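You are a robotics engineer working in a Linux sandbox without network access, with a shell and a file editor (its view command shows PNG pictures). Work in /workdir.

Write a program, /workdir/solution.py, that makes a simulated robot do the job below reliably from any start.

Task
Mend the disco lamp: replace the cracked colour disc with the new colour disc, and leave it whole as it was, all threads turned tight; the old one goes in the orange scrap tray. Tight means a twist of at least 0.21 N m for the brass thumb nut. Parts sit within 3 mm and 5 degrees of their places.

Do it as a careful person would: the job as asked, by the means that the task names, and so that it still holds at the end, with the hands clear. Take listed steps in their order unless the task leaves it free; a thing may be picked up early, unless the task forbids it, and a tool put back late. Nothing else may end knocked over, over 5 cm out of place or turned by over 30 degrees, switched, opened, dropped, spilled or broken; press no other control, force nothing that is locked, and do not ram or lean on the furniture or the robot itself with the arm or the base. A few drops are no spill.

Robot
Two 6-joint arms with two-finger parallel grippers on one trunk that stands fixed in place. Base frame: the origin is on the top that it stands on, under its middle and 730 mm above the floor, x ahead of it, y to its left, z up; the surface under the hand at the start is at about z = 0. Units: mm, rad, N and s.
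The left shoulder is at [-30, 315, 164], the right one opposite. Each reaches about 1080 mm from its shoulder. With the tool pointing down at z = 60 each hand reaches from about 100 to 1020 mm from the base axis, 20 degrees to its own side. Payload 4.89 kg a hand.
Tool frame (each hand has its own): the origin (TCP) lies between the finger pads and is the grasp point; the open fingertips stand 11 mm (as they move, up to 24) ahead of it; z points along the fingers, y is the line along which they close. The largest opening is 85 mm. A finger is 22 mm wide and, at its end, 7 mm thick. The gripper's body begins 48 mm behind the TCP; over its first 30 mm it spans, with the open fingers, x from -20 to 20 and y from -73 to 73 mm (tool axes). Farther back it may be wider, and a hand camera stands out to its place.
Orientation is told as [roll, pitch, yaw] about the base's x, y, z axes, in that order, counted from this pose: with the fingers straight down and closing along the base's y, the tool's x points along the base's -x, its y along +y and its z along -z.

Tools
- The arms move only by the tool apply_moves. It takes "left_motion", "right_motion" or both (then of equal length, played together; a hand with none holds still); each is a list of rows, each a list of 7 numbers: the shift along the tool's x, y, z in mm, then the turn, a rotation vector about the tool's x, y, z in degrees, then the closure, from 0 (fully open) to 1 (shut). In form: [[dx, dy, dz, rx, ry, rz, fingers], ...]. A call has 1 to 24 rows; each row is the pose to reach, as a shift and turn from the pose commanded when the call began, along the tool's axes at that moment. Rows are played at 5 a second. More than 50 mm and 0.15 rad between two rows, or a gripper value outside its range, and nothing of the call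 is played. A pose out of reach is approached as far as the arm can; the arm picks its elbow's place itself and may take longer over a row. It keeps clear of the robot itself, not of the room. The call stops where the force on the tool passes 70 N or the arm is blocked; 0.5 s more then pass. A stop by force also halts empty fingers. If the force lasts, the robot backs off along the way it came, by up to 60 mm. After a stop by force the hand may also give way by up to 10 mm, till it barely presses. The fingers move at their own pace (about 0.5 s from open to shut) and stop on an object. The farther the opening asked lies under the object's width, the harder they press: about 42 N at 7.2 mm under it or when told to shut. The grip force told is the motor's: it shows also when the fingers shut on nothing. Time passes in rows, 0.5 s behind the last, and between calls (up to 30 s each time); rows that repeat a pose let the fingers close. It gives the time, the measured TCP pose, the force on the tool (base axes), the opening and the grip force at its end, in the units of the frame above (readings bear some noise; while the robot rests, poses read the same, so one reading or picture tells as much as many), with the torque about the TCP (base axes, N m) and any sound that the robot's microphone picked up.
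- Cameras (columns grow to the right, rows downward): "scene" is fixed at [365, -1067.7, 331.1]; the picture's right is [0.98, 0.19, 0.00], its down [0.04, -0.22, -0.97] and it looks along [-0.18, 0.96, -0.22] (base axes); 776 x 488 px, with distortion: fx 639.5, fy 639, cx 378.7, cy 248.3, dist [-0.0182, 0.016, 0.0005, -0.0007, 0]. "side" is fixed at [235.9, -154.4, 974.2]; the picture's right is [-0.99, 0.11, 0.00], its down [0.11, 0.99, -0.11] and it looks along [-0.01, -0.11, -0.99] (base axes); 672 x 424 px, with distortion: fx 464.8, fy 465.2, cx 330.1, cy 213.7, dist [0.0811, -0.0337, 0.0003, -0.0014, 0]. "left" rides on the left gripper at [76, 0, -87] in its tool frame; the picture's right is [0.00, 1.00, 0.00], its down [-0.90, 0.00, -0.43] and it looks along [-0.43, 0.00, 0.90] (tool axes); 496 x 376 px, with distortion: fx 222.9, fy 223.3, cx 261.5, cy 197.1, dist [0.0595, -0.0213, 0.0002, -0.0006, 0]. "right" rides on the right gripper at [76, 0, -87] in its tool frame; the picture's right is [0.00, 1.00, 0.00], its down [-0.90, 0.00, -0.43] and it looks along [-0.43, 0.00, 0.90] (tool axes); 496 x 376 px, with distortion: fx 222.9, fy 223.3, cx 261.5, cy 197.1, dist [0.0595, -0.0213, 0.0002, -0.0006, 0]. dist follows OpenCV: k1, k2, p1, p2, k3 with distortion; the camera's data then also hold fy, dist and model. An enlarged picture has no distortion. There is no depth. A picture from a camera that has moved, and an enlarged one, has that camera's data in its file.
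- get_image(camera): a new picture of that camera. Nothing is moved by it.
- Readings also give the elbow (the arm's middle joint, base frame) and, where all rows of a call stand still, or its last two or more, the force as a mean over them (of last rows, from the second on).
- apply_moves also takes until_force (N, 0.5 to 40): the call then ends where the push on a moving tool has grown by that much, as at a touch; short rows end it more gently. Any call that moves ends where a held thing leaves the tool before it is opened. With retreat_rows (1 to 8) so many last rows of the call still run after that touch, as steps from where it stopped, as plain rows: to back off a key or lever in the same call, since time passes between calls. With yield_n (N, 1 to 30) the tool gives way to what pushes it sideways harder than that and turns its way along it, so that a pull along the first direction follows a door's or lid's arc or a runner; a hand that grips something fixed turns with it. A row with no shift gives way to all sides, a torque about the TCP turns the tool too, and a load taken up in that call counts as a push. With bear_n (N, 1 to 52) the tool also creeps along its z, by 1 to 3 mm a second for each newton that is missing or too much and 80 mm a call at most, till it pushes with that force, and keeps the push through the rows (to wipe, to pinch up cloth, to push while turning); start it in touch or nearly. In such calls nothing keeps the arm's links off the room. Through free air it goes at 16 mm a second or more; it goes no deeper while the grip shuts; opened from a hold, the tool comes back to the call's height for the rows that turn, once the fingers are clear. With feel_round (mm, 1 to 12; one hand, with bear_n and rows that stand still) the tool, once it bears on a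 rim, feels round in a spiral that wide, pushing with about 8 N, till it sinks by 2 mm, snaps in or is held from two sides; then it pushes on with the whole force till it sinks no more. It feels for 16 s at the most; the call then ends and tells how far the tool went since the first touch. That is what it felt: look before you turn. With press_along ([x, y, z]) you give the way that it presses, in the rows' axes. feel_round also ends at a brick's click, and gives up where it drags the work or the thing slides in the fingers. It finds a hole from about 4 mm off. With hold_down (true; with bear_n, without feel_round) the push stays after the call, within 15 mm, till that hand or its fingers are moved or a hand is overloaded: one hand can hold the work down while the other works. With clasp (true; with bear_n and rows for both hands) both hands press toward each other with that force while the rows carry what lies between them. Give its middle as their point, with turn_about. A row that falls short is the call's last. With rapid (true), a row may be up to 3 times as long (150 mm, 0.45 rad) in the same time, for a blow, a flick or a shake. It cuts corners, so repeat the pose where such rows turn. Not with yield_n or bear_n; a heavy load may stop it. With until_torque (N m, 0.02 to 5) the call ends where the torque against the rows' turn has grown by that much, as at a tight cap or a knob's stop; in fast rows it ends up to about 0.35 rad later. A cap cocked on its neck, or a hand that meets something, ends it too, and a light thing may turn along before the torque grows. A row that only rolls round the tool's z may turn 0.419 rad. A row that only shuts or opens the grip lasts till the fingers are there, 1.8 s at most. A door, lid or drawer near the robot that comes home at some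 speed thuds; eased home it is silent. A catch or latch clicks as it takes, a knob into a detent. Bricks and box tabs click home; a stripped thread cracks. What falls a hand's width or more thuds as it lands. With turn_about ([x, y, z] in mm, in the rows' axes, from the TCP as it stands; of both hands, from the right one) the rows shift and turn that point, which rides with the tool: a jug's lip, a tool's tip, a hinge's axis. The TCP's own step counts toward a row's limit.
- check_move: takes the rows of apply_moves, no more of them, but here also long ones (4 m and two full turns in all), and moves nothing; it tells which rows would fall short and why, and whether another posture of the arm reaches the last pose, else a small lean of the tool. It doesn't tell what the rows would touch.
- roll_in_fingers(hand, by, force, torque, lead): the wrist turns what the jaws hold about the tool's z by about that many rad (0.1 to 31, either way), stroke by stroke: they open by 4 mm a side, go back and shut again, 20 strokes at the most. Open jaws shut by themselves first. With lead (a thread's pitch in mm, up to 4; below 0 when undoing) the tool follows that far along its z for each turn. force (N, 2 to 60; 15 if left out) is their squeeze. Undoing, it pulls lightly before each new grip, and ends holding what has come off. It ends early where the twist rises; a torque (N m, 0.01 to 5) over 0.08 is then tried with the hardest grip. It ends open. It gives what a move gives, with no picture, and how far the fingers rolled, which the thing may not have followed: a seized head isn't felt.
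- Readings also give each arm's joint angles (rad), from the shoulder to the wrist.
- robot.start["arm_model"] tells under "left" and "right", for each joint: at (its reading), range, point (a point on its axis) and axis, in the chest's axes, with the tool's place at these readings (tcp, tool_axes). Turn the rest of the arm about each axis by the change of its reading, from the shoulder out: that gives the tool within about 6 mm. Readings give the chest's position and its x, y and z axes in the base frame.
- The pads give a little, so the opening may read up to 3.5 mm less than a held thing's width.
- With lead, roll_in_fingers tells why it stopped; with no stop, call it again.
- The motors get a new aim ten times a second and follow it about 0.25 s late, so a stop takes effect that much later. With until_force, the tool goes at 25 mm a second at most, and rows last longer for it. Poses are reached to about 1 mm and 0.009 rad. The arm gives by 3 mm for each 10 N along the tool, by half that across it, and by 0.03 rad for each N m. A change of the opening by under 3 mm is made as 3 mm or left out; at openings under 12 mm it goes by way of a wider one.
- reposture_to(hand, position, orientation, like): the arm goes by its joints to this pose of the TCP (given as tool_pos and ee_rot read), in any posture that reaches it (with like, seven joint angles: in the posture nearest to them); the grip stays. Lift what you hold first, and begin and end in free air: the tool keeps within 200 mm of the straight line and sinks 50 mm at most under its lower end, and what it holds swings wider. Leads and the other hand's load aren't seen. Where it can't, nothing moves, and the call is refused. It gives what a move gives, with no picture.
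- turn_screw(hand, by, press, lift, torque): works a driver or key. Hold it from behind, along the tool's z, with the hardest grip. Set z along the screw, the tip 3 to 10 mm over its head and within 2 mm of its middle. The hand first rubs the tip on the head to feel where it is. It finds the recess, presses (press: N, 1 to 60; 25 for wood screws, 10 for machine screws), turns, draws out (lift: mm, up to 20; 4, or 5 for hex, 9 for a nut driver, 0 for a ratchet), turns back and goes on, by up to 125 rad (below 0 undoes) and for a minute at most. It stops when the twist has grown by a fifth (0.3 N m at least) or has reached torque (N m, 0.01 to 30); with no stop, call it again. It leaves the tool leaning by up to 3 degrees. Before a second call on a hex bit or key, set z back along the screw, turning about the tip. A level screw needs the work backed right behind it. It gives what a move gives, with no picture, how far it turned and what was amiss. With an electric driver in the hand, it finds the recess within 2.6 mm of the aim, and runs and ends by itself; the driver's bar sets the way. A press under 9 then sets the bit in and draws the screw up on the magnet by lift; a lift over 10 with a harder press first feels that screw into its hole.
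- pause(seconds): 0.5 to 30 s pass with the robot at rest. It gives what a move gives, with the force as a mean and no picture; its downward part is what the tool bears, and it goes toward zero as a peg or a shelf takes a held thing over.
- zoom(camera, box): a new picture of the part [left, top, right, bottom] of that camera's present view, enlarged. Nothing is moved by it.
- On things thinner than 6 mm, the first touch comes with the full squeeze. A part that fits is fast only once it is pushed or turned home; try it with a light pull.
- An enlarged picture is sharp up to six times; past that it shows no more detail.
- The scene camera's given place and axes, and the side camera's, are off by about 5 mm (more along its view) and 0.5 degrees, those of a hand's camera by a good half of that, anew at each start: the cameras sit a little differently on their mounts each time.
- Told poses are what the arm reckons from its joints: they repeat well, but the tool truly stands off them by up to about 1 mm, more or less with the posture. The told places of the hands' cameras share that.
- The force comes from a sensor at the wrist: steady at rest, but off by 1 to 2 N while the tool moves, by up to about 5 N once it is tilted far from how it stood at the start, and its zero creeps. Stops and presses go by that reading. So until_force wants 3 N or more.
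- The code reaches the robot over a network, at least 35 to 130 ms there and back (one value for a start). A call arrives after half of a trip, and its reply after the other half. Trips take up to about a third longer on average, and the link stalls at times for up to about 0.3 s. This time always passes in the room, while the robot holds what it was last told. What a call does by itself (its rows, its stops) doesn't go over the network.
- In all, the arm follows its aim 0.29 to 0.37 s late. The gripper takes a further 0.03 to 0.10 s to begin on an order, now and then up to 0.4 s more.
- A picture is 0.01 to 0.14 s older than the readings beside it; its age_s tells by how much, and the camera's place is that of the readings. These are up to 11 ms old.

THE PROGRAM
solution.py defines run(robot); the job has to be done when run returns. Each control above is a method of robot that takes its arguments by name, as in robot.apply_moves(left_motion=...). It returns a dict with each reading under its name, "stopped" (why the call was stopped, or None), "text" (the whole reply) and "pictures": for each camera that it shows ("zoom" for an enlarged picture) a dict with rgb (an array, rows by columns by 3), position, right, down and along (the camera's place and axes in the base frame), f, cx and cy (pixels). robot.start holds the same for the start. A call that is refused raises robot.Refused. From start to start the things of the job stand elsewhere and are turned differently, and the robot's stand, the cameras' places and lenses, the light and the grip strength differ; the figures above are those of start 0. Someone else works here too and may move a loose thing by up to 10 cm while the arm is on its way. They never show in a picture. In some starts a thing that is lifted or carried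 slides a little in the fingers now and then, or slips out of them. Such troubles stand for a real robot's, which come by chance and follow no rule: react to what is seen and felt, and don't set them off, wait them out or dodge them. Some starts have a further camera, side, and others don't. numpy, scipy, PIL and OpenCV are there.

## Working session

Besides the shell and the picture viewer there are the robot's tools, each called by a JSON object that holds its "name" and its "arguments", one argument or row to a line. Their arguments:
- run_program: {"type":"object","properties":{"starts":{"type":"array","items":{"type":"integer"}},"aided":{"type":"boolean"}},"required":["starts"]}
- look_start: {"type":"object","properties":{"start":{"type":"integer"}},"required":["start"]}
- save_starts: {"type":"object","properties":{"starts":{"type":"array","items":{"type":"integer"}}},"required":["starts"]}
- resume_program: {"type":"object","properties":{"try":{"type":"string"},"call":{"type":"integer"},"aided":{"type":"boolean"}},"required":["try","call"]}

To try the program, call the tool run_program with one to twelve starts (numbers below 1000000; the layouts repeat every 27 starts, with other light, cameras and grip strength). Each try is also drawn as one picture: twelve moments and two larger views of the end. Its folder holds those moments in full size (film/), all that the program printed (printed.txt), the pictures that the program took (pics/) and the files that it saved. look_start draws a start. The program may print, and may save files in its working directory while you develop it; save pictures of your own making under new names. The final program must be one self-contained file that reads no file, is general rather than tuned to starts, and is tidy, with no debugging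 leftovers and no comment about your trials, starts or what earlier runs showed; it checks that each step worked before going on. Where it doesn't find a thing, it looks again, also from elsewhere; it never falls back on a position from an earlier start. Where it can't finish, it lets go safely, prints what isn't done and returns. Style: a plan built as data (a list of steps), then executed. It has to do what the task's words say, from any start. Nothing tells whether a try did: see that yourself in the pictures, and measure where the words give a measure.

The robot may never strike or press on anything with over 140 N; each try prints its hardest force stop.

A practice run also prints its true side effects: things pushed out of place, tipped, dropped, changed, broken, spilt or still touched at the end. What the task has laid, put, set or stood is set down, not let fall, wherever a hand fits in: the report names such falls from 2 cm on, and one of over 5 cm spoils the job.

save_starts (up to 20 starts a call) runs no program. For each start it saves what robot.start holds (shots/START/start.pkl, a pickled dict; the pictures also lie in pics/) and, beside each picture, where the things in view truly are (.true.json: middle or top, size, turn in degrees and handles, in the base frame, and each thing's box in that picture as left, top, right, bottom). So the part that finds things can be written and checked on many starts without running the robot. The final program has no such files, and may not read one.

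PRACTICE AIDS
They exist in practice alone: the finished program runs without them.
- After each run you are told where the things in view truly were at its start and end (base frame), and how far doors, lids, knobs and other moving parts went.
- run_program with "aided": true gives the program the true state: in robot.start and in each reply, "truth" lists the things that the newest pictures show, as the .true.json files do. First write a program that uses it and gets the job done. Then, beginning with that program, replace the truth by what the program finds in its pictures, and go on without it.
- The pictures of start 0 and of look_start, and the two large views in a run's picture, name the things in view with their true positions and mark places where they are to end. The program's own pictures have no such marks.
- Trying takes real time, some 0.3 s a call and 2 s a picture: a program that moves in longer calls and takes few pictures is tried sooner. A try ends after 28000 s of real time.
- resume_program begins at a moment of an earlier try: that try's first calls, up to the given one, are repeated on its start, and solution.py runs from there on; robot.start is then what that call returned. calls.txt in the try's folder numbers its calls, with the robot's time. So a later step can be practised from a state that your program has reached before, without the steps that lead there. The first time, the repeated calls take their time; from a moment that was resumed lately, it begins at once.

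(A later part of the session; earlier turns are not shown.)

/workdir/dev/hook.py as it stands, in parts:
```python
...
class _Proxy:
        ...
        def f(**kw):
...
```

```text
407 773s tighten/turn_tight [249.3  12.4  97.6] [-0. -0. 94.] F [ 0.4 -1.2  0.2] T 0.31 w 26.1
408 774s tighten/turn_tight [249.3  12.4  97.6] [-0. -0. 90.] F [-0.6 -0.7  1.2] T 0.41 w 26.1
409 775s tighten [249.3  12.4  97.5] [-0. -0. 90.] F [-0.2 -0.8  0.8] T 0.0 w 37.1
410 776s tighten [249.   12.5 157.8] [-0.  0. 90.] F [-0.3 -0.8  0. ] T -0.02 w 37.1
411 778s tighten [249.1  12.5 157.7] [  0.   0. -48.] F [ 0.  -1.   0.1] T -0.01 w 37.1
413 783s tighten/approach/travel [249.   12.4 157.5] [ 0.  0. 62.] F [ 0.3 -0.5  0.6] T -0.02 w 37.1
     414 rings3.33x1 [248.99  12.18  83.  ] d [-0.41 -0.17  0.  ] ax [0. 0.] q1.00 [true brass thumb nut [249.0, 12.0] z[65.0, 83.0] tilt 0]
== scrap cracked disc call 414 fix [ 1.72  0.14  0.01 -0.18 -0.23 -0.13] lamp (array([248.96,  80.35]), -89.64)
415 787s scrap/survey/travel [348.3  82.4 330.2] [ 0. -0.  1.] F [-0.5 -1.   0.4] T -0.01 w 37.1
     416 block lamp [250.96  78.35  54.  ] -89.6 c0.60
     416 block orange [ 245.96 -132.65   22.  ] 0.0 c0.69
418 791s find/approach/travel [ 245.  -133.3  102.9] [-0. -0.  1.] F [-0.3 -0.6  1.1] T 0.0 w 29.9
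     419 rings3.4x1 [ 244.37 -132.9    31.  ] d [ 0.19 -0.14  0.  ] ax [0. 0.] q0.81 [true cracked colour disc [245.0, -133.0] z[13.0, 31.0] tilt 0]
     419 rings3.4x95 [ 244.3  -132.91   31.05] d [ 0.12 -0.15  0.05] ax [-0.4 -0.1] q0.82 
== inspect call 419 fix [ 1.72  0.14  0.01 -0.18 -0.23 -0.13] lamp (array([248.96,  80.35]), -89.64)
420 798s inspect/measure_lamp/travel [338.2  81.2 149.8] [-0. -0.  1.] F [-0.5 -1.2  0.7] T 0.0 w 29.9
     421 rings3.33x1 [249.21  12.53  83.  ] d [0.22 0.35 0.  ] ax [0. 0.] q0.84 [true brass thumb nut [249.0, 12.0] z[65.0, 83.0] tilt 0]
     422 rings3.33x1 [248.82 147.72  83.  ] d [ 0.29 -0.62  0.  ] ax [0. 0.] q0.97 [true brass thumb nut [249.0, 148.0] z[65.0, 83.0] tilt 0]
423 801s inspect/survey/travel [349.7  80.9 330.2] [-0.  0.  0.] F [-0.8 -0.4  0.8] T -0.01 w 29.9
     424 block lamp [251.01  80.13  54.  ] -89.8 c0.67
     424 block orange [ 246.01 -132.87   22.  ] 0.0 c0.70
The lamp is mended.

start 38: the program ran to its end; ended at 753 s after 397 calls; force stops 0; side effects: none; picture: runs/016_start38/film.png
truly, at the start (base frame, mm): new colour disc middle [90.0, -165.0, 18.0], turned -131.0 degrees; prism dome middle [262.0, -262.0, 85.0], turned -45.0 degrees; purple dome guard middle [262.0, -262.0, 100.0], turned -45.0 degrees; red spindle cap middle [262.0, -262.0, 89.0], turned -45.0 degrees; brass thumb nut middle [214.0, -214.0, 74.0], turned -45.0 degrees; brass thumb nut middle [310.0, -310.0, 74.0], turned -45.0 degrees; cracked colour disc middle [262.0, -262.0, 71.0], turned -45.0 degrees; disco scrap top [407.0, -414.0, 13.0], turned -45.0 degrees; disco lamp leaflet middle [457.0, 4.0, 133.0], turned -43.0 degrees; orange scrap tray middle [407.0, -414.0, 20.0], turned -45.0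 degrees; disco lamp board middle [297.0, -226.0, 15.0], turned -45.0 degrees
truly, at the end (base frame, mm): new colour disc middle [260.0, -260.0, 71.0], turned -131.0 degrees; prism dome middle [260.0, -260.0, 85.0], turned -45.0 degrees; purple dome guard middle [260.0, -261.0, 100.0], turned -45.0 degrees; red spindle cap middle [260.0, -260.0, 89.0], turned -46.0 degrees; brass thumb nut middle [212.0, -212.0, 74.0], turned -76.0 degrees; brass thumb nut middle [308.0, -308.0, 74.0], turned -127.0 degrees; cracked colour disc middle [406.0, -414.0, 22.0], turned -45.0 degrees; disco scrap top [406.0, -413.0, 13.0], turned -45.0 degrees; disco lamp housing middle [260.0, -260.0, 50.0], turned -45.0 degrees; disco lamp board middle [297.0, -225.0, 15.0], turned -45.0 degrees; disco lamp leaflet middle [457.0, 4.0, 133.0], turned -43.0 degrees; orange scrap tray middle [406.0, -413.0, 20.0], turned -45.0 degrees
   97. ] [ -0.   0. -86.] F [-0.6 -0.4  0.5] T 0.18 w 25.9
377 723s tighten/turn_tight [ 307.9 -309.    97. ] [ -0.  -0. -90.] F [-2.9 -0.8  3.9] T 0.2 w 25.9
378 724s tighten/turn_tight [ 307.9 -309.    97. ] [  0.  -0. -94.] F [-1.5 -0.5  2.4] T 0.17 w 25.9
379 725s tighten/turn_tight [ 307.8 -309.    96.9] [  0.   0. -98.] F [-5.2 -1.2  2.1] T 0.27 w 25.9
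380 726s tighten/turn_tight [ 307.9 -309.    96.9] [  -0.   -0. -102.] F [-5.  -1.8  2.2] T 0.37 w 25.9
381 727s tighten/turn_tight [ 307.8 -309.    96.9] [   0.    0. -106.] F [-4.9 -2.1  1.8] T 0.41 w 25.9
382 728s tighten [ 307.8 -309.    96.8] [   0.    0. -106.] F [-0.7 -0.6  0.8] T 0.01 w 37.2
383 730s tighten [ 308.1 -308.7  157.5] [   0.    0. -107.] F [-0.6 -0.3  0.9] T 0.0 w 37.2
384 731s tighten [ 308.  -308.5  157.2] [ 0.  0. -5.] F [-0.7 -0.3  0.3] T -0.01 w 37.2
386 736s tighten/approach/travel [ 307.8 -307.7  156.9] [  0.   0. 105.] F [-0.4 -0.6  0.6] T 0.02 w 37.2
     387 rings3.33x1 [ 307.3 -308.    83. ] d [-0.16 -0.05  0.  ] ax [0. 0.] q1.00 [true brass thumb nut [308.0, -308.0] z[65.0, 83.0] tilt 0]
== scrap cracked disc call 387 fix [ 0.94  1.34 -2.96  0.13  0.12  0.05] lamp (array([ 259.31, -259.94]), -44.92)
388 740s scrap/survey/travel [ 329.5 -188.7  329.7] [ 0. -0. 45.] F [-0.8 -0.6  0.8] T 0.0 w 37.2
     389 block lamp [ 259.31 -259.94   54.  ] -44.9 c0.68
     389 block orange [ 403.31 -412.94   22.  ] 50.0 c0.65
391 744s find/approach/travel [ 405.9 -414.   103.6] [ 0.  0. 45.] F [-1.   0.   1.3] T 0.01 w 30.0
     392 rings3.4x1 [ 405.54 -413.83   31.  ] d [-0.55  0.29  0.  ] ax [0. 0.] q0.81 [true cracked colour disc [406.0, -414.0] z[13.0, 31.0] tilt 0]
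     392 rings3.4x95 [ 405.45 -413.93   31.24] d [-0.64  0.19  0.24] ax [-0.  -0.2] q0.82 
== inspect call 392 fix [ 0.94  1.34 -2.96  0.13  0.12  0.05] lamp (array([ 259.31, -259.94]), -44.92)
393 751s inspect/measure_lamp/travel [ 322.  -196.6  149.6] [-0. -0. 45.] F [-0.3 -0.6  1. ] T 0.01 w 30.0
     394 rings3.33x1 [ 307.02 -307.86   83.  ] d [-0.29  0.14  0.  ] ax [0. 0.] q0.86 [true brass thumb nut [308.0, -308.0] z[65.0, 83.0] tilt 0]
     395 rings3.33x1 [ 211.   -211.91   83.  ] d [-0.16  0.01  0.  ] ax [0. 0.] q0.97 [true brass thumb nut [212.0, -212.0] z[65.0, 83.0] tilt 0]
396 753s inspect/survey/travel [ 329.7 -188.7  329.7] [-0.  0. 45.] F [-1.  -0.3  0.8] T 0.02 w 30.0
     397 block lamp [ 259.01 -259.89   54.  ] -45.0 c0.67
     397 block orange [ 406.01 -415.89   22.  ] 50.0 c0.64
The lamp is mended.

start 28: the program ran to its end; ended at 798 s after 413 calls; force stops 0; side effects: none; picture: runs/016_start28/film.png
truly, at the start (base frame, mm): new colour disc middle [182.0, -95.0, 18.0], turned -52.0 degrees; prism dome middle [262.0, -262.0, 85.0], turned -45.0 degrees; purple dome guard middle [262.0, -262.0, 100.0], turned -45.0 degrees; red spindle cap middle [262.0, -262.0, 89.0], turned -45.0 degrees; brass thumb nut middle [214.0, -214.0, 74.0], turned -45.0 degrees; brass thumb nut middle [310.0, -310.0, 74.0], turned -45.0 degrees; cracked colour disc middle [262.0, -262.0, 71.0], turned -45.0 degrees; disco scrap top [407.0, -414.0, 13.0], turned -45.0 degrees; disco lamp leaflet middle [486.0, 4.0, 133.0], turned -53.0 degrees; disco lamp housing middle [262.0, -262.0, 50.0], turned -45.0 degrees; orange scrap tray middle [407.0, -414.0, 20.0], turned -45.0 degrees; disco lamp board middle [297.0, -226.0, 15.0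], turned -45.0 degrees
truly, at the end (base frame, mm): new colour disc middle [261.0, -259.0, 71.0], turned -53.0 degrees; prism dome middle [261.0, -259.0, 85.0], turned -45.0 degrees; purple dome guard middle [261.0, -259.0, 100.0], turned -46.0 degrees; red spindle cap middle [261.0, -259.0, 89.0], turned -51.0 degrees; brass thumb nut middle [213.0, -211.0, 74.0], turned -128.0 degrees; brass thumb nut middle [309.0, -307.0, 74.0], turned -95.0 degrees; cracked colour disc middle [407.0, -413.0, 22.0], turned -45.0 degrees; disco scrap top [407.0, -412.0, 13.0], turned -45.0 degrees; disco lamp housing middle [261.0, -259.0, 50.0], turned -45.0 degrees; disco lamp board middle [297.0, -225.0, 15.0], turned -45.0 degrees; disco lamp leaflet middle [486.0, 4.0, 133.0], turned -53.0 degrees; orange scrap tray middle [407.0, -412.0, 20.0], turned -45.0 degrees
en/turn_tight [ 309.6 -307.4   96.8] [ -0.   0. -60.] F [ 0.  -0.2  0.7] T 0.19 w 26.8
393 767s tighten/turn_tight [ 309.5 -307.4   96.8] [  0.  -0. -64.] F [-1.5  0.1  2.5] T 0.23 w 26.8
394 768s tighten/turn_tight [ 309.4 -307.4   96.7] [  0.  -0. -68.] F [-0.2 -0.9  1.5] T 0.25 w 26.8
395 769s tighten/turn_tight [ 309.4 -307.4   96.7] [  0.  -0. -72.] F [-2.2  0.2  3.7] T 0.35 w 26.8
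396 770s tighten/turn_tight [ 309.4 -307.5   96.7] [  0.   0. -76.] F [-1.  -0.3  2.1] T 0.41 w 26.8
397 771s tighten/turn_tight [ 309.4 -307.5   96.6] [ -0.   0. -80.] F [-0.1 -0.8  1.4] T 0.48 w 26.8
398 772s tighten [ 309.4 -307.4   96.5] [  0.   0. -81.] F [-0.3 -0.4  1. ] T 0.01 w 37.2
399 774s tighten [ 309.1 -307.5  157.3] [  0.   0. -81.] F [-0.3 -0.1  0.6] T 0.0 w 37.2
400 775s tighten [ 309.1 -307.4  157.2] [ 0.  0. -5.] F [-0.3  0.3  1. ] T -0.01 w 37.2
402 780s tighten/approach/travel [ 309.1 -307.3  156.9] [  0.   0. 105.] F [-0.3 -0.1  0.5] T 0.01 w 37.2
     403 rings3.33x1 [ 309.23 -306.55   83.  ] d [0.66 0.74 0.  ] ax [0. 0.] q1.00 [true brass thumb nut [309.0, -307.0] z[65.0, 83.0] tilt 0]
== scrap cracked disc call 403 fix [ 0.09 -1.05  2.26  0.06  0.02  0.01] lamp (array([ 260.8, -258.9]), -45.37)
404 783s scrap/survey/travel [ 331.7 -188.3  329.9] [-0.  0. 45.] F [ 0.  -0.1  0.8] T 0.0 w 37.2
     405 block lamp [ 262.8 -258.9   54. ] -45.4 c0.68
     405 block orange [ 404.8 -411.9   22. ] 40.0 c0.63
407 788s find/approach/travel [ 407.1 -413.6  103.2] [ 0.  0. 45.] F [-0.1  0.1  0.2] T 0.02 w 29.9
     408 rings3.4x1 [ 407.13 -412.99   31.  ] d [0.29 0.84 0.  ] ax [0. 0.] q0.78 [true cracked colour disc [407.0, -413.0] z[13.0, 31.0] tilt 0]
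     408 rings3.4x95 [ 407.04 -413.08   31.22] d [0.19 0.74 0.22] ax [-0.1 -0.1] q0.78 
== inspect call 408 fix [ 0.09 -1.05  2.26  0.06  0.02  0.01] lamp (array([ 260.8, -258.9]), -45.37)
409 795s inspect/measure_lamp/travel [ 324.2 -195.6  150.1] [ 0. -0. 45.] F [-0.1 -0.1  0.4] T -0.01 w 29.9
     410 rings3.33x1 [ 308.75 -306.56   83.  ] d [-0.48 -0.01  0.  ] ax [0. 0.] q0.89 [true brass thumb nut [309.0, -307.0] z[65.0, 83.0] tilt 0]
     411 rings3.33x1 [ 213.16 -209.81   83.  ] d [0.13 0.7  0.  ] ax [0. 0.] q0.98 [true brass thumb nut [213.0, -211.0] z[65.0, 83.0] tilt 0]
412 798s inspect/survey/travel [ 332.1 -188.3  329.4] [ 0. -0. 45.] F [-0.4  0.1  0.8] T -0.01 w 29.9
     413 block lamp [ 260.95 -258.19   54.  ] -45.3 c0.67
     413 block orange [ 404.95 -414.19   22.  ] 40.0 c0.63
The lamp is mended.

start 29: the program ran to its end; ended at 744 s after 402 calls; force stops 0; side effects: none; picture: runs/016_start29/film.png
truly, at the start (base frame, mm): new colour disc middle [156.0, -139.0, 18.0], turned 170.0 degrees; prism dome middle [262.0, -262.0, 85.0], turned -45.0 degrees; purple dome guard middle [262.0, -262.0, 100.0], turned -45.0 degrees; red spindle cap middle [262.0, -262.0, 89.0], turned -45.0 degrees; brass thumb nut middle [214.0, -214.0, 74.0], turned -45.0 degrees; brass thumb nut middle [310.0, -310.0, 74.0], turned -45.0 degrees; cracked colour disc middle [262.0, -262.0, 71.0], turned -45.0 degrees; disco scrap top [407.0, -414.0, 13.0], turned -45.0 degrees; disco lamp leaflet middle [453.0, 1.0, 133.0], turned -44.0 degrees; orange scrap tray middle [407.0, -414.0, 20.0], turned -45.0 degrees; disco lamp housing middle [262.0, -262.0, 50.0], turned -45.0 degrees; disco lamp board middle [297.0, -226.0, 15.0], turned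 -45.0 degrees
truly, at the end (base frame, mm): new colour disc middle [261.0, -261.0, 71.0], turned 169.0 degrees; prism dome middle [261.0, -261.0, 85.0], turned -45.0 degrees; purple dome guard middle [261.0, -261.0, 100.0], turned -45.0 degrees; red spindle cap middle [261.0, -261.0, 89.0], turned -45.0 degrees; brass thumb nut middle [213.0, -213.0, 74.0], turned -116.0 degrees; brass thumb nut middle [309.0, -309.0, 74.0], turned -85.0 degrees; cracked colour disc middle [406.0, -414.0, 22.0], turned -45.0 degrees; disco scrap top [407.0, -413.0, 13.0], turned -45.0 degrees; disco lamp housing middle [261.0, -261.0, 50.0], turned -45.0 degrees; disco lamp board middle [297.0, -226.0, 15.0], turned -45.0 degrees; disco lamp leaflet middle [453.0, 1.0, 133.0], turned -44.0 degrees; orange scrap tray middle [407.0, -413.0, 20.0], turned -45.0 degrees
urn_tight [ 309.9 -310.2   97.5] [  0.  -0. -55.] F [-1.2 -3.   0.7] T 0.22 w 27.2
382 715s tighten/turn_tight [ 309.9 -310.2   97.5] [  0.  -0. -59.] F [-4.4 -3.   3.4] T 0.2 w 27.2
383 716s tighten/turn_tight [ 309.8 -310.3   97.4] [  0.   0. -63.] F [-0.4 -3.1  0.3] T 0.26 w 27.2
384 716s tighten/turn_tight [ 309.9 -310.2   97.4] [ -0.  -0. -67.] F [-4.8 -2.9  4.1] T 0.25 w 27.5
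385 717s tighten/turn_tight [ 309.8 -310.2   97.3] [  0.  -0. -71.] F [-0.6 -3.2  1. ] T 0.31 w 27.5
386 718s tighten/turn_tight [ 309.7 -310.    97.3] [  0.   0. -75.] F [-2.5 -2.6  1.1] T 0.42 w 27.5
387 720s tighten [ 309.7 -310.    97.1] [  0.   0. -75.] F [-0.4  0.7  0.3] T 0.0 w 37.6
388 721s tighten [ 309.4 -310.   157.4] [  0.   0. -76.] F [0.2 0.8 0.8] T 0.01 w 37.6
389 722s tighten [ 309.5 -310.   157.3] [ 0. -0. -5.] F [0.1 0.8 0.6] T 0.01 w 37.6
391 727s tighten/approach/travel [ 309.4 -309.   156.7] [  0.  -0. 105.] F [0.3 0.6 0.7] T 0.01 w 37.6
     392 rings3.33x1 [ 309.13 -309.52   83.  ] d [ 0.09 -0.41  0.  ] ax [0. 0.] q0.99 [true brass thumb nut [309.0, -309.0] z[65.0, 83.0] tilt 0]
== scrap cracked disc call 392 fix [-1.15  0.17  1.68 -0.1   0.02  0.02] lamp (array([ 261.04, -260.95]), -45.09)
393 730s scrap/survey/travel [ 331.2 -189.6  330.6] [-0.  0. 45.] F [-0.1  0.6  1. ] T 0.01 w 37.6
     394 block lamp [ 263.04 -262.95   54.  ] -45.1 c0.75
     394 block orange [ 405.04 -413.95   22.  ] 40.0 c0.61
396 735s find/approach/travel [ 405.7 -413.8  103.2] [ 0.  0. 45.] F [-0.5  0.8  1.1] T 0.01 w 30.4
     397 rings3.4x1 [ 406.47 -414.16   31.  ] d [ 0.27 -0.09  0.  ] ax [0. 0.] q0.79 [true cracked colour disc [406.0, -414.0] z[13.0, 31.0] tilt 0]
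     397 rings3.4x95 [ 406.5  -414.13   30.9 ] d [ 0.3  -0.06 -0.1 ] ax [-0.1 -0. ] q0.80 
== inspect call 397 fix [-1.15  0.17  1.68 -0.1   0.02  0.02] lamp (array([ 261.04, -260.95]), -45.09)
398 742s inspect/measure_lamp/travel [ 324.5 -197.5  149.5] [ 0. -0. 45.] F [0.  0.2 0.6] T 0.01 w 30.4
     399 rings3.33x1 [ 309.05 -309.18   83.  ] d [-0.09  0.34  0.  ] ax [0. 0.] q0.85 [true brass thumb nut [309.0, -309.0] z[65.0, 83.0] tilt 0]
     400 rings3.33x1 [ 213.47 -212.71   83.  ] d [0.43 0.08 0.  ] ax [0. 0.] q0.99 [true brass thumb nut [213.0, -213.0] z[65.0, 83.0] tilt 0]
401 744s inspect/survey/travel [ 331.8 -190.2  329.8] [-0. -0. 45.] F [-0.4  0.2  0.9] T 0.01 w 30.4
     402 block lamp [ 263.26 -262.94   54.  ] -45.3 c0.72
     402 block orange [ 405.26 -413.94   22.  ] 40.0 c0.61
The lamp is mended.

start 31: the program ran to its end; ended at 800 s after 396 calls; force stops 0; side effects: none; picture: runs/016_start31/film.png
truly, at the start (base frame, mm): new colour disc middle [289.0, 271.0, 18.0], turned -71.0 degrees; prism dome middle [250.0, 80.0, 85.0], turned -90.0 degrees; purple dome guard middle [250.0, 80.0, 100.0], turned -90.0 degrees; red spindle cap middle [250.0, 80.0, 89.0], turned -90.0 degrees; brass thumb nut middle [250.0, 148.0, 74.0], turned -90.0 degrees; brass thumb nut middle [250.0, 12.0, 74.0], turned -90.0 degrees; cracked colour disc middle [250.0, 80.0, 71.0], turned -90.0 degrees; disco scrap top [245.0, -130.0, 13.0], turned -90.0 degrees; disco lamp leaflet middle [593.0, 186.0, 133.0], turned -81.0 degrees; disco lamp board middle [300.0, 80.0, 15.0], turned -90.0 degrees; disco lamp housing middle [250.0, 80.0, 50.0], turned -90.0 degrees; orange scrap tray middle [245.0, -130.0, 20.0], turned -90.0 degrees
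truly, at the end (base frame, mm): new colour disc middle [251.0, 80.0, 71.0], turned -70.0 degrees; prism dome middle [250.0, 80.0, 85.0], turned -90.0 degrees; purple dome guard middle [250.0, 80.0, 100.0], turned -90.0 degrees; red spindle cap middle [250.0, 80.0, 89.0], turned -91.0 degrees; brass thumb nut middle [251.0, 148.0, 74.0], turned -126.0 degrees; brass thumb nut middle [250.0, 12.0, 74.0], turned -127.0 degrees; cracked colour disc middle [245.0, -133.0, 22.0], turned -90.0 degrees; disco scrap top [245.0, -130.0, 13.0], turned -90.0 degrees; disco lamp housing middle [250.0, 80.0, 50.0], turned -90.0 degrees; disco lamp board middle [300.0, 80.0, 15.0], turned -90.0 degrees; disco lamp leaflet middle [593.0, 186.0, 133.0], turned -81.0 degrees; orange scrap tray middle [245.0, -130.0, 20.0], turned -90.0 degrees
89.] F [1.2 0.1 1.1] T 0.17 w 27.2
375 768s tighten/turn_tight [251.   11.9  96.6] [  0.  -0. -93.] F [ 0.8 -0.3  1.3] T 0.17 w 27.2
376 769s tighten/turn_tight [250.9  11.9  96.6] [  0.  -0. -97.] F [-0.5  1.3  2.4] T 0.19 w 27.2
377 770s tighten/turn_tight [250.9  11.9  96.6] [   0.   -0. -101.] F [ 0.1 -0.2  1.4] T 0.22 w 26.9
378 771s tighten/turn_tight [250.9  11.9  96.6] [   0.   -0. -105.] F [0.4 0.  0.8] T 0.25 w 26.9
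379 772s tighten/turn_tight [250.9  11.9  96.5] [   0.   -0. -109.] F [-0.7  0.4  1.4] T 0.37 w 26.9
380 773s tighten/turn_tight [250.9  11.9  96.5] [   0.   -0. -112.] F [-0.6  1.6  3.3] T 0.43 w 26.9
381 774s tighten [250.9  11.9  96.5] [   0.   -0. -113.] F [0.7 0.2 0.8] T 0.02 w 36.7
382 776s tighten [250.6  12.2 156.9] [   0.   -0. -113.] F [0.8 0.5 1.3] T 0.01 w 36.7
383 777s tighten [251.1  11.9 156.8] [  0.  -0. -48.] F [ 0.3  0.  -0.3] T 0.0 w 36.7
385 782s tighten/approach/travel [251.   11.9 156.8] [ 0. -0. 61.] F [0.6 0.6 0.4] T 0.02 w 36.7
     386 rings3.33x1 [250.74  12.48  83.  ] d [-0.53  0.15  0.  ] ax [0. 0.] q1.00 [true brass thumb nut [250.0, 12.0] z[65.0, 83.0] tilt 0]
== scrap cracked disc call 386 fix [ 1.2   1.46 -4.76  0.18  0.12  0.04] lamp (array([251.  ,  80.33]), -89.78)
387 786s scrap/survey/travel [350.7  81.8 330.2] [-0.  0.  1.] F [-0.4 -0.2  1. ] T 0.03 w 36.7
     388 block lamp [251.    80.33  54.  ] -89.8 c0.71
     388 block orange [ 245.   -132.67   22.  ] 0.0 c0.68
390 790s find/approach/travel [ 245.9 -132.9  103.1] [-0. -0.  1.] F [0.5 0.1 1.3] T 0.02 w 30.0
     391 rings3.4x1 [ 245.65 -133.46   31.  ] d [0.39 0.12 0.  ] ax [0. 0.] q0.80 [true cracked colour disc [245.0, -133.0] z[13.0, 31.0] tilt 0]
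     391 rings3.4x95 [ 245.53 -133.46   31.23] d [0.28 0.12 0.23] ax [-0.1 -0.1] q0.81 
== inspect call 391 fix [ 1.2   1.46 -4.76  0.18  0.12  0.04] lamp (array([251.  ,  80.33]), -89.78)
392 797s inspect/measure_lamp/travel [340.7  80.9 150. ] [-0. -0.  1.] F [ 0.1 -0.1  0.8] T 0.0 w 30.0
     393 rings3.33x1 [251.34  12.17  83.  ] d [ 0.61 -0.3   0.  ] ax [0. 0.] q0.89 [true brass thumb nut [250.0, 12.0] z[65.0, 83.0] tilt 0]
     394 rings3.33x1 [250.84 148.2   83.  ] d [ 0.11 -0.13  0.  ] ax [0. 0.] q0.93 [true brass thumb nut [251.0, 148.0] z[65.0, 83.0] tilt 0]
395 800s inspect/survey/travel [351.2  80.3 329.9] [-0.  0.  0.] F [-0.2  0.4  1. ] T 0.03 w 30.0
     396 block lamp [251.09  80.19  54.  ] -89.8 c0.67
     396 block orange [ 245.09 -132.81   22.  ] 0.0 c0.73
The lamp is mended.

start 32: the program ran to its end; ended at 770 s after 411 calls; force stops 0; side effects: none; picture: runs/016_start32/film.png
truly, at the start (base frame, mm): new colour disc middle [122.0, -163.0, 18.0], turned 148.0 degrees; prism dome middle [262.0, -262.0, 85.0], turned -45.0 degrees; purple dome guard middle [262.0, -262.0, 100.0], turned -45.0 degrees; red spindle cap middle [262.0, -262.0, 89.0], turned -45.0 degrees; brass thumb nut middle [214.0, -214.0, 74.0], turned -45.0 degrees; brass thumb nut middle [310.0, -310.0, 74.0], turned -45.0 degrees; cracked colour disc middle [262.0, -262.0, 71.0], turned -45.0 degrees; disco scrap top [407.0, -414.0, 13.0], turned -45.0 degrees; disco lamp leaflet middle [476.0, -12.0, 133.0], turned -51.0 degrees; orange scrap tray middle [407.0, -414.0, 20.0], turned -45.0 degrees
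truly, at the end (base frame, mm): new colour disc middle [261.0, -262.0, 71.0], turned 149.0 degrees; prism dome middle [261.0, -262.0, 85.0], turned -45.0 degrees; purple dome guard middle [261.0, -262.0, 100.0], turned -45.0 degrees; red spindle cap middle [261.0, -261.0, 89.0], turned -45.0 degrees; brass thumb nut middle [213.0, -213.0, 74.0], turned -127.0 degrees; brass thumb nut middle [309.0, -309.0, 74.0], turned -115.0 degrees; cracked colour disc middle [406.0, -414.0, 22.0], turned -45.0 degrees; disco scrap top [406.0, -413.0, 13.0], turned -45.0 degrees; disco lamp housing middle [261.0, -261.0, 50.0], turned -45.0 degrees; disco lamp board middle [297.0, -226.0, 15.0], turned -45.0 degrees; disco lamp leaflet middle [476.0, -12.0, 133.0], turned -51.0 degrees; orange scrap tray middle [406.0, -413.0, 20.0], turned -45.0 degrees
39s tighten/turn_tight [ 309.4 -309.8   97.1] [  0.   0. 149.] F [-1.2 -0.3  2.8] T -0.06 w 25.8
391 740s tighten/turn_tight [ 309.4 -309.8   97.1] [  0.   0. 146.] F [ 0.1 -0.5  0.4] T 0.25 w 25.8
392 741s tighten/turn_tight [ 309.3 -309.8   97.1] [  0.   0. 142.] F [ 0.5 -0.5  0.1] T 0.28 w 25.8
393 742s tighten/turn_tight [ 309.5 -310.1   97.2] [  0.   0. 138.] F [-1.  -0.4  1.2] T 0.36 w 25.8
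394 743s tighten/turn_tight [ 309.5 -310.1   97.2] [  0.   0. 134.] F [-1.9 -0.7  2.7] T 0.3 w 25.8
395 744s tighten/turn_tight [ 309.4 -310.1   97.1] [  0.   0. 131.] F [ 2.1 -0.9  0.3] T 0.46 w 25.8
396 745s tighten [ 309.4 -310.1   97.1] [  0.   0. 129.] F [0.3 0.  0.1] T 0.0 w 37.2
397 746s tighten [ 309.1 -309.9  157.4] [ -0.   0. 129.] F [0.5 0.6 0.3] T -0.02 w 37.2
398 748s tighten [ 309.2 -310.   157.4] [-0.  0. -5.] F [0.4 0.3 0.1] T -0.02 w 37.2
400 752s tighten/approach/travel [ 309.  -309.9  156.9] [ -0.   0. 106.] F [ 0.3  0.3 -0.2] T -0.01 w 37.2
     401 rings3.33x1 [ 308.25 -310.     83.  ] d [-0.58 -0.54  0.  ] ax [0. 0.] q0.99 [true brass thumb nut [309.0, -309.0] z[65.0, 83.0] tilt 0]
== scrap cracked disc call 401 fix [0.05 0.15 0.26 0.11 0.09 0.05] lamp (array([ 260.64, -261.48]), -44.87)
402 756s scrap/survey/travel [ 330.5 -190.   330.3] [ 0.  0. 45.] F [ 0.2 -0.2  0.3] T 0.0 w 37.2
     403 block lamp [ 260.64 -261.48   54.  ] -44.9 c0.73
     403 block orange [ 404.64 -414.48   22.  ] 40.0 c0.63
405 760s find/approach/travel [ 406.5 -413.6  103.2] [ 0.  0. 45.] F [0.3 0.4 0.2] T 0.0 w 30.0
     406 rings3.4x1 [ 405.61 -414.61   31.  ] d [-0.51 -0.1   0.  ] ax [0. 0.] q0.80 [true cracked colour disc [406.0, -414.0] z[13.0, 31.0] tilt 0]
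     406 rings3.4x95 [ 405.53 -414.68   31.2 ] d [-0.59 -0.17  0.2 ] ax [-0.  -0.1] q0.80 
== inspect call 406 fix [0.05 0.15 0.26 0.11 0.09 0.05] lamp (array([ 260.64, -261.48]), -44.87)
407 767s inspect/measure_lamp/travel [ 324.2 -197.3  149.8] [-0. -0. 45.] F [0.4 0.2 0.2] T -0.02 w 30.0
     408 rings3.33x1 [ 308.34 -309.52   83.  ] d [0.09 0.48 0.  ] ax [0. 0.] q0.85 [true brass thumb nut [309.0, -309.0] z[65.0, 83.0] tilt 0]
     409 rings3.33x1 [ 212.47 -213.8    83.  ] d [ 0.03 -0.29  0.  ] ax [0. 0.] q0.90 [true brass thumb nut [213.0, -213.0] z[65.0, 83.0] tilt 0]
410 770s inspect/survey/travel [ 331.  -191.   329.5] [ 0.  0. 45.] F [-0.1 -0.3  0.4] T 0.0 w 30.0
     411 block lamp [ 260.41 -261.66   54.  ] -45.0 c0.74
     411 block orange [ 404.41 -414.66   22.  ] 50.0 c0.64
The lamp is mended.

start 33: the program ran to its end; ended at 796 s after 418 calls; force stops 0; side effects: none; picture: runs/016_start33/film.png
truly, at the start (base frame, mm): new colour disc middle [130.0, -157.0, 18.0], turned -64.0 degrees; prism dome middle [262.0, -262.0, 85.0], turned -45.0 degrees; purple dome guard middle [262.0, -262.0, 100.0], turned -45.0 degrees; red spindle cap middle [262.0, -262.0, 89.0], turned -45.0 degrees; brass thumb nut middle [214.0, -214.0, 74.0], turned -45.0 degrees; brass thumb nut middle [310.0, -310.0, 74.0], turned -45.0 degrees; cracked colour disc middle [262.0, -262.0, 71.0], turned -45.0 degrees; disco scrap top [407.0, -414.0, 13.0], turned -45.0 degrees; orange scrap tray middle [407.0, -414.0, 20.0], turned -45.0 degrees; disco lamp leaflet middle [438.0, -13.0, 133.0], turned -42.0 degrees; disco lamp housing middle [262.0, -262.0, 50.0], turned -45.0 degrees; disco lamp board middle [297.0, -226.0, 15.0], turned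 -45.0 degrees
truly, at the end (base frame, mm): new colour disc middle [262.0, -261.0, 71.0], turned -65.0 degrees; prism dome middle [261.0, -261.0, 85.0], turned -44.0 degrees; purple dome guard middle [261.0, -261.0, 100.0], turned -45.0 degrees; red spindle cap middle [262.0, -261.0, 89.0], turned -64.0 degrees; brass thumb nut middle [213.0, -213.0, 74.0], turned -80.0 degrees; brass thumb nut middle [310.0, -309.0, 74.0], turned -90.0 degrees; cracked colour disc middle [407.0, -415.0, 22.0], turned -45.0 degrees; disco scrap top [407.0, -413.0, 13.0], turned -45.0 degrees; disco lamp housing middle [262.0, -261.0, 50.0], turned -45.0 degrees; disco lamp leaflet middle [438.0, -13.0, 133.0], turned -42.0 degrees; disco lamp board middle [297.0, -226.0, 15.0], turned -45.0 degrees; orange scrap tray middle [407.0, -413.0, 20.0], turned -45.0 degrees
ht [ 310.8 -309.4   96.6] [ -0.   0. -60.] F [-1.  -0.7 -1.1] T 0.14 w 27.7
398 766s tighten/turn_tight [ 310.7 -309.4   96.6] [ -0.   0. -64.] F [ 2.3 -0.5 -0.3] T 0.22 w 27.7
399 767s tighten/turn_tight [ 310.7 -309.4   96.6] [ -0.   0. -68.] F [ 2.1  0.3 -0.5] T 0.21 w 27.7
400 768s tighten/turn_tight [ 310.6 -309.4   96.5] [ -0.   0. -72.] F [ 1.1 -0.4 -0.7] T 0.24 w 27.7
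401 768s tighten/turn_tight [ 310.6 -309.4   96.5] [ -0.  -0. -76.] F [-0.6 -0.8  1.4] T 0.32 w 27.7
402 770s tighten/turn_tight [ 310.6 -309.4   96.5] [ -0.  -0. -80.] F [-1.5 -0.5  1.8] T 0.36 w 27.7
403 771s tighten [ 310.6 -309.4   96.5] [ -0.  -0. -80.] F [ 0.8  0.1 -1. ] T -0.01 w 37.3
404 772s tighten [ 310.7 -309.2  157.1] [ -0.  -0. -80.] F [ 0.4 -0.2 -1.1] T -0.02 w 37.3
405 774s tighten [ 310.6 -309.1  156.9] [ 0. -0. -5.] F [ 0.5 -0.3 -1.1] T 0.01 w 37.3
407 778s tighten/approach/travel [ 310.8 -309.   157.2] [  0.  -0. 106.] F [ 0.5  0.2 -1.1] T -0.02 w 37.3
     408 rings3.33x1 [ 310.57 -308.8    83.  ] d [0.04 0.02 0.  ] ax [0. 0.] q1.00 [true brass thumb nut [310.0, -309.0] z[65.0, 83.0] tilt 0]
== scrap cracked disc call 408 fix [ 1.59 -0.37 -0.54 -0.12 -0.12 -0.07] lamp (array([ 262.14, -261.04]), -44.64)
409 782s scrap/survey/travel [ 332.  -189.7  330.2] [ 0.  0. 45.] F [ 0.5 -0.3 -0.7] T -0.01 w 37.3
     410 block lamp [ 264.14 -263.04   54.  ] -44.6 c0.68
     410 block orange [ 406.14 -414.04   22.  ] 50.0 c0.64
412 786s find/approach/travel [ 407.3 -415.2  103.9] [ 0.  0. 45.] F [ 0.8 -0.2 -0.1] T 0.0 w 30.4
     413 rings3.4x1 [ 407.19 -415.     31.  ] d [0.34 0.44 0.  ] ax [0. 0.] q0.80 [true cracked colour disc [407.0, -415.0] z[13.0, 31.0] tilt 0]
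     413 rings3.4x95 [ 407.14 -415.07   31.19] d [0.29 0.38 0.19] ax [ 0.1 -0.1] q0.81 
== inspect call 413 fix [ 1.59 -0.37 -0.54 -0.12 -0.12 -0.07] lamp (array([ 262.14, -261.04]), -44.64)
414 793s inspect/measure_lamp/travel [ 325.3 -196.7  149.5] [-0.  0. 45.] F [ 0.3 -0.7 -1.2] T -0.01 w 30.4
     415 rings3.33x1 [ 310.84 -308.41   83.  ] d [0.27 0.39 0.  ] ax [0. 0.] q0.87 [true brass thumb nut [310.0, -309.0] z[65.0, 83.0] tilt 0]
     416 rings3.33x1 [ 214.27 -212.99   83.  ] d [0.52 0.27 0.  ] ax [0. 0.] q0.92 [true brass thumb nut [213.0, -213.0] z[65.0, 83.0] tilt 0]
417 796s inspect/survey/travel [ 332.  -189.7  329.1] [-0. -0. 45.] F [ 0.4 -0.6 -0.3] T -0.01 w 30.4
     418 block lamp [ 262.55 -260.7    54.  ] -44.7 c0.66
     418 block orange [ 406.55 -413.7    22.  ] 40.0 c0.64
The lamp is mended.
```

```bash
cd /workdir && for d in runs/016_*; do echo "$d: $(grep -v '^[0-9 =]' $d/printed.txt | tr '\n' ';')"; grep -h "heard\|left the tool" $d/printed.txt | grep -v "pop\|snap" | cut -c1-220; done
python3 - <<'E'
import re,glob,collections,numpy as np
st=collections.defaultdict(list)
for d in sorted(glob.glob('runs/016_*')):
    step=None; who=None; best={}
    for l in open(d+'/printed.txt'):
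        if l.startswith('=='): step=' '.join(l.split(' call')[0].split()[1:])
        elif l[0].isdigit(): who=l.split()[2].split('/'); who=[w for w in who if w!='travel'][-1]
        m=re.match(r'\s+(\d+) rings([\d.]+)x(\d+) .* d \[(.*?)\] ax \[(.*?)\] q([\d.]+)',l)
        if m:
            k=(step,who,m[2]); n=m[1]; dd=np.array(m[4].split(),float); ax=np.array(m[5].split(),float)
            q=float(m[6])
            if (k,n) not in best or q>best[k,n][0]: best[k,n]=(q,np.hypot(*dd[:2]),dd[2],np.hypot(*ax),d[-2:])
    for (k,n),v in best.items(): st[k].append(v)
for k,v in st.items():
    a=np.array([x[:4] for x in v]); print(k,len(v),'q %.2f..%.2f'%(a[:,0].min(),a[:,0].max()),'dxy max %.1f(%s)'%(a[:,1].max(),v[a[:,1].argmax()][4]),'dz %.1f..%.1f'%(a[:,2].min(),a[:,2].max()),'tilt %.1f(%s)'%(a[:,3].max(),v[a[:,3].argmax()][4]))
E
```

```text
runs/016_start28: fit cap: the fingers missed the cap;The lamp is mended.;
runs/016_start29: The lamp is mended.;
runs/016_start30: The lamp is mended.;
runs/016_start31: The lamp is mended.;
runs/016_start32: The lamp is mended.;
runs/016_start33: fit cap: the fingers missed the cap;The lamp is mended.;
runs/016_start35: The lamp is mended.;
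runs/016_start36: The lamp is mended.;
runs/016_start37: The lamp is mended.;
runs/016_start38: The lamp is mended.;
runs/016_start40: The lamp is mended.;
runs/016_start43: The lamp is mended.;
('calibrate', 'calibrate', '3.33') 72 q 0.86..1.00 dxy max 8.6(43) dz -7.6..0.3 tilt 1.5(36)
('unscrew right nut', 'approach', '3.33') 12 q 0.90..1.00 dxy max 0.5(40) dz 0.0..0.0 tilt 0.0(28)
('set_aside right nut', 'bring', '3.33') 12 q 0.89..1.00 dxy max 2.1(35) dz -1.1..0.0 tilt 0.7(28)
('set_aside right nut', 'release', '3.33') 12 q 0.92..0.96 dxy max 1.4(32) dz 0.0..0.0 tilt 0.0(28)
('unscrew left nut', 'approach', '3.33') 12 q 0.94..1.00 dxy max 0.9(31) dz 0.0..0.0 tilt 0.0(28)
('set_aside left nut', 'bring', '3.33') 12 q 0.87..0.99 dxy max 1.7(35) dz -1.5..0.0 tilt 1.3(40)
('set_aside left nut', 'release', '3.33') 12 q 1.00..1.00 dxy max 1.0(35) dz 0.0..0.0 tilt 0.0(28)
('set_aside guard', 'bring', '4') 24 q 0.76..0.96 dxy max 2.0(35) dz 0.0..0.0 tilt 0.2(33)
('set_aside dome', 'approach', '36') 12 q 0.85..0.90 dxy max 1.4(35) dz -0.6..0.0 tilt 0.1(32)
('set_aside dome', 'bring', '36') 12 q 0.74..0.81 dxy max 1.4(33) dz -1.8..0.2 tilt 1.1(43)
('set_aside dome', 'release', '36') 12 q 0.87..0.99 dxy max 1.0(32) dz -0.8..0.0 tilt 0.2(33)
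('set_aside cap', 'approach', '6') 12 q 0.88..0.97 dxy max 1.3(35) dz 0.0..0.0 tilt 0.0(28)
('set_aside cap', 'bring', '6') 12 q 0.82..0.88 dxy max 1.0(33) dz -1.1..-0.0 tilt 0.6(33)
('set_aside cap', 'release', '6') 12 q 0.92..0.96 dxy max 0.9(40) dz 0.0..0.0 tilt 0.0(28)
('scrap cracked disc', 'approach', '3.4') 36 q 0.55..0.82 dxy max 1.5(35) dz -0.1..0.7 tilt 1.1(37)
('scrap cracked disc', 'bring', '3.4') 12 q 0.61..0.70 dxy max 0.8(30) dz -0.6..0.0 tilt 0.5(40)
('scrap cracked disc', 'release', '3.4') 12 q 0.79..0.82 dxy max 1.2(40) dz -0.2..0.6 tilt 0.4(37)
('fit new disc', 'approach', '3.4') 16 q 0.24..0.96 dxy max 8.2(43) dz -0.1..7.8 tilt 10.9(40)
('fit new disc', 'measure_lamp', '2') 24 q 0.76..1.00 dxy max 1.6(38) dz 0.0..0.0 tilt 0.0(28)
('fit new disc', 'bring', '3.4') 12 q 0.63..0.73 dxy max 1.8(36) dz -0.6..1.2 tilt 1.3(43)
('fit new disc', 'release', '3.4') 12 q 0.67..0.74 dxy max 0.6(32) dz 0.0..0.7 tilt 1.4(35)
('fit cap', 'approach', '6') 16 q 0.01..0.97 dxy max 12.6(28) dz 0.0..0.0 tilt 0.0(28)
('fit cap', 'measure_lamp', '2') 24 q 0.82..1.00 dxy max 0.5(40) dz 0.0..0.0 tilt 0.0(28)
('fit cap', 'bring', '6') 12 q 0.77..0.86 dxy max 1.5(40) dz -0.3..1.3 tilt 1.8(29)
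('fit cap', 'release', '6') 12 q 0.87..0.98 dxy max 0.6(38) dz 0.0..0.0 tilt 0.0(28)
('fit dome', 'approach', '36') 12 q 0.91..0.99 dxy max 0.4(29) dz -0.7..0.0 tilt 0.0(28)
('fit dome', 'measure_lamp', '2') 24 q 0.75..1.00 dxy max 0.6(40) dz 0.0..0.0 tilt 0.0(28)
('fit dome', 'bring', '36') 12 q 0.77..0.80 dxy max 1.3(31) dz -1.8..0.4 tilt 0.8(29)
('fit dome', 'release', '36') 12 q 0.80..0.93 dxy max 0.8(30) dz -0.0..0.4 tilt 0.5(33)
('fit guard', 'measure_lamp', '2') 24 q 1.00..1.00 dxy max 0.5(38) dz 0.0..0.0 tilt 0.0(28)
('fit guard', 'bring', '4') 24 q 0.89..0.96 dxy max 2.1(36) dz 0.0..0.0 tilt 0.3(36)
('fit left nut', 'approach', '3.33') 12 q 1.00..1.00 dxy max 0.6(38) dz 0.0..0.0 tilt 0.0(28)
('fit left nut', 'measure_lamp', '2') 24 q 1.00..1.00 dxy max 0.6(37) dz 0.0..0.0 tilt 0.0(28)
('fit left nut', 'bring', '3.33') 12 q 0.82..0.96 dxy max 0.9(38) dz -2.4..0.3 tilt 0.5(33)
('fit left nut', 'release', '3.33') 12 q 1.00..1.00 dxy max 0.5(38) dz 0.0..0.0 tilt 0.0(28)
('tighten left nut', 'approach', '3.33') 24 q 0.98..1.00 dxy max 1.0(35) dz 0.0..0.0 tilt 0.0(28)
('fit right nut', 'approach', '3.33') 12 q 0.92..0.96 dxy max 1.1(43) dz 0.0..0.0 tilt 0.0(28)
('fit right nut', 'measure_lamp', '2') 12 q 1.00..1.00 dxy max 1.2(28) dz 0.0..0.0 tilt 0.0(28)
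('fit right nut', 'measure_lamp', '3.33') 12 q 0.89..0.99 dxy max 0.8(31) dz 0.0..0.0 tilt 0.0(28)
('fit right nut', 'bring', '3.33') 12 q 0.87..0.99 dxy max 1.5(30) dz -0.0..0.7 tilt 2.3(28)
('fit right nut', 'release', '3.33') 12 q 0.96..0.99 dxy max 0.6(28) dz 0.0..0.0 tilt 0.0(28)
('tighten right nut', 'approach', '3.33') 24 q 0.89..1.00 dxy max 1.5(36) dz 0.0..0.0 tilt 0.0(28)
('inspect', 'measure_lamp', '3.33') 24 q 0.84..0.99 dxy max 1.3(36) dz 0.0..0.0 tilt 0.0(28)
```

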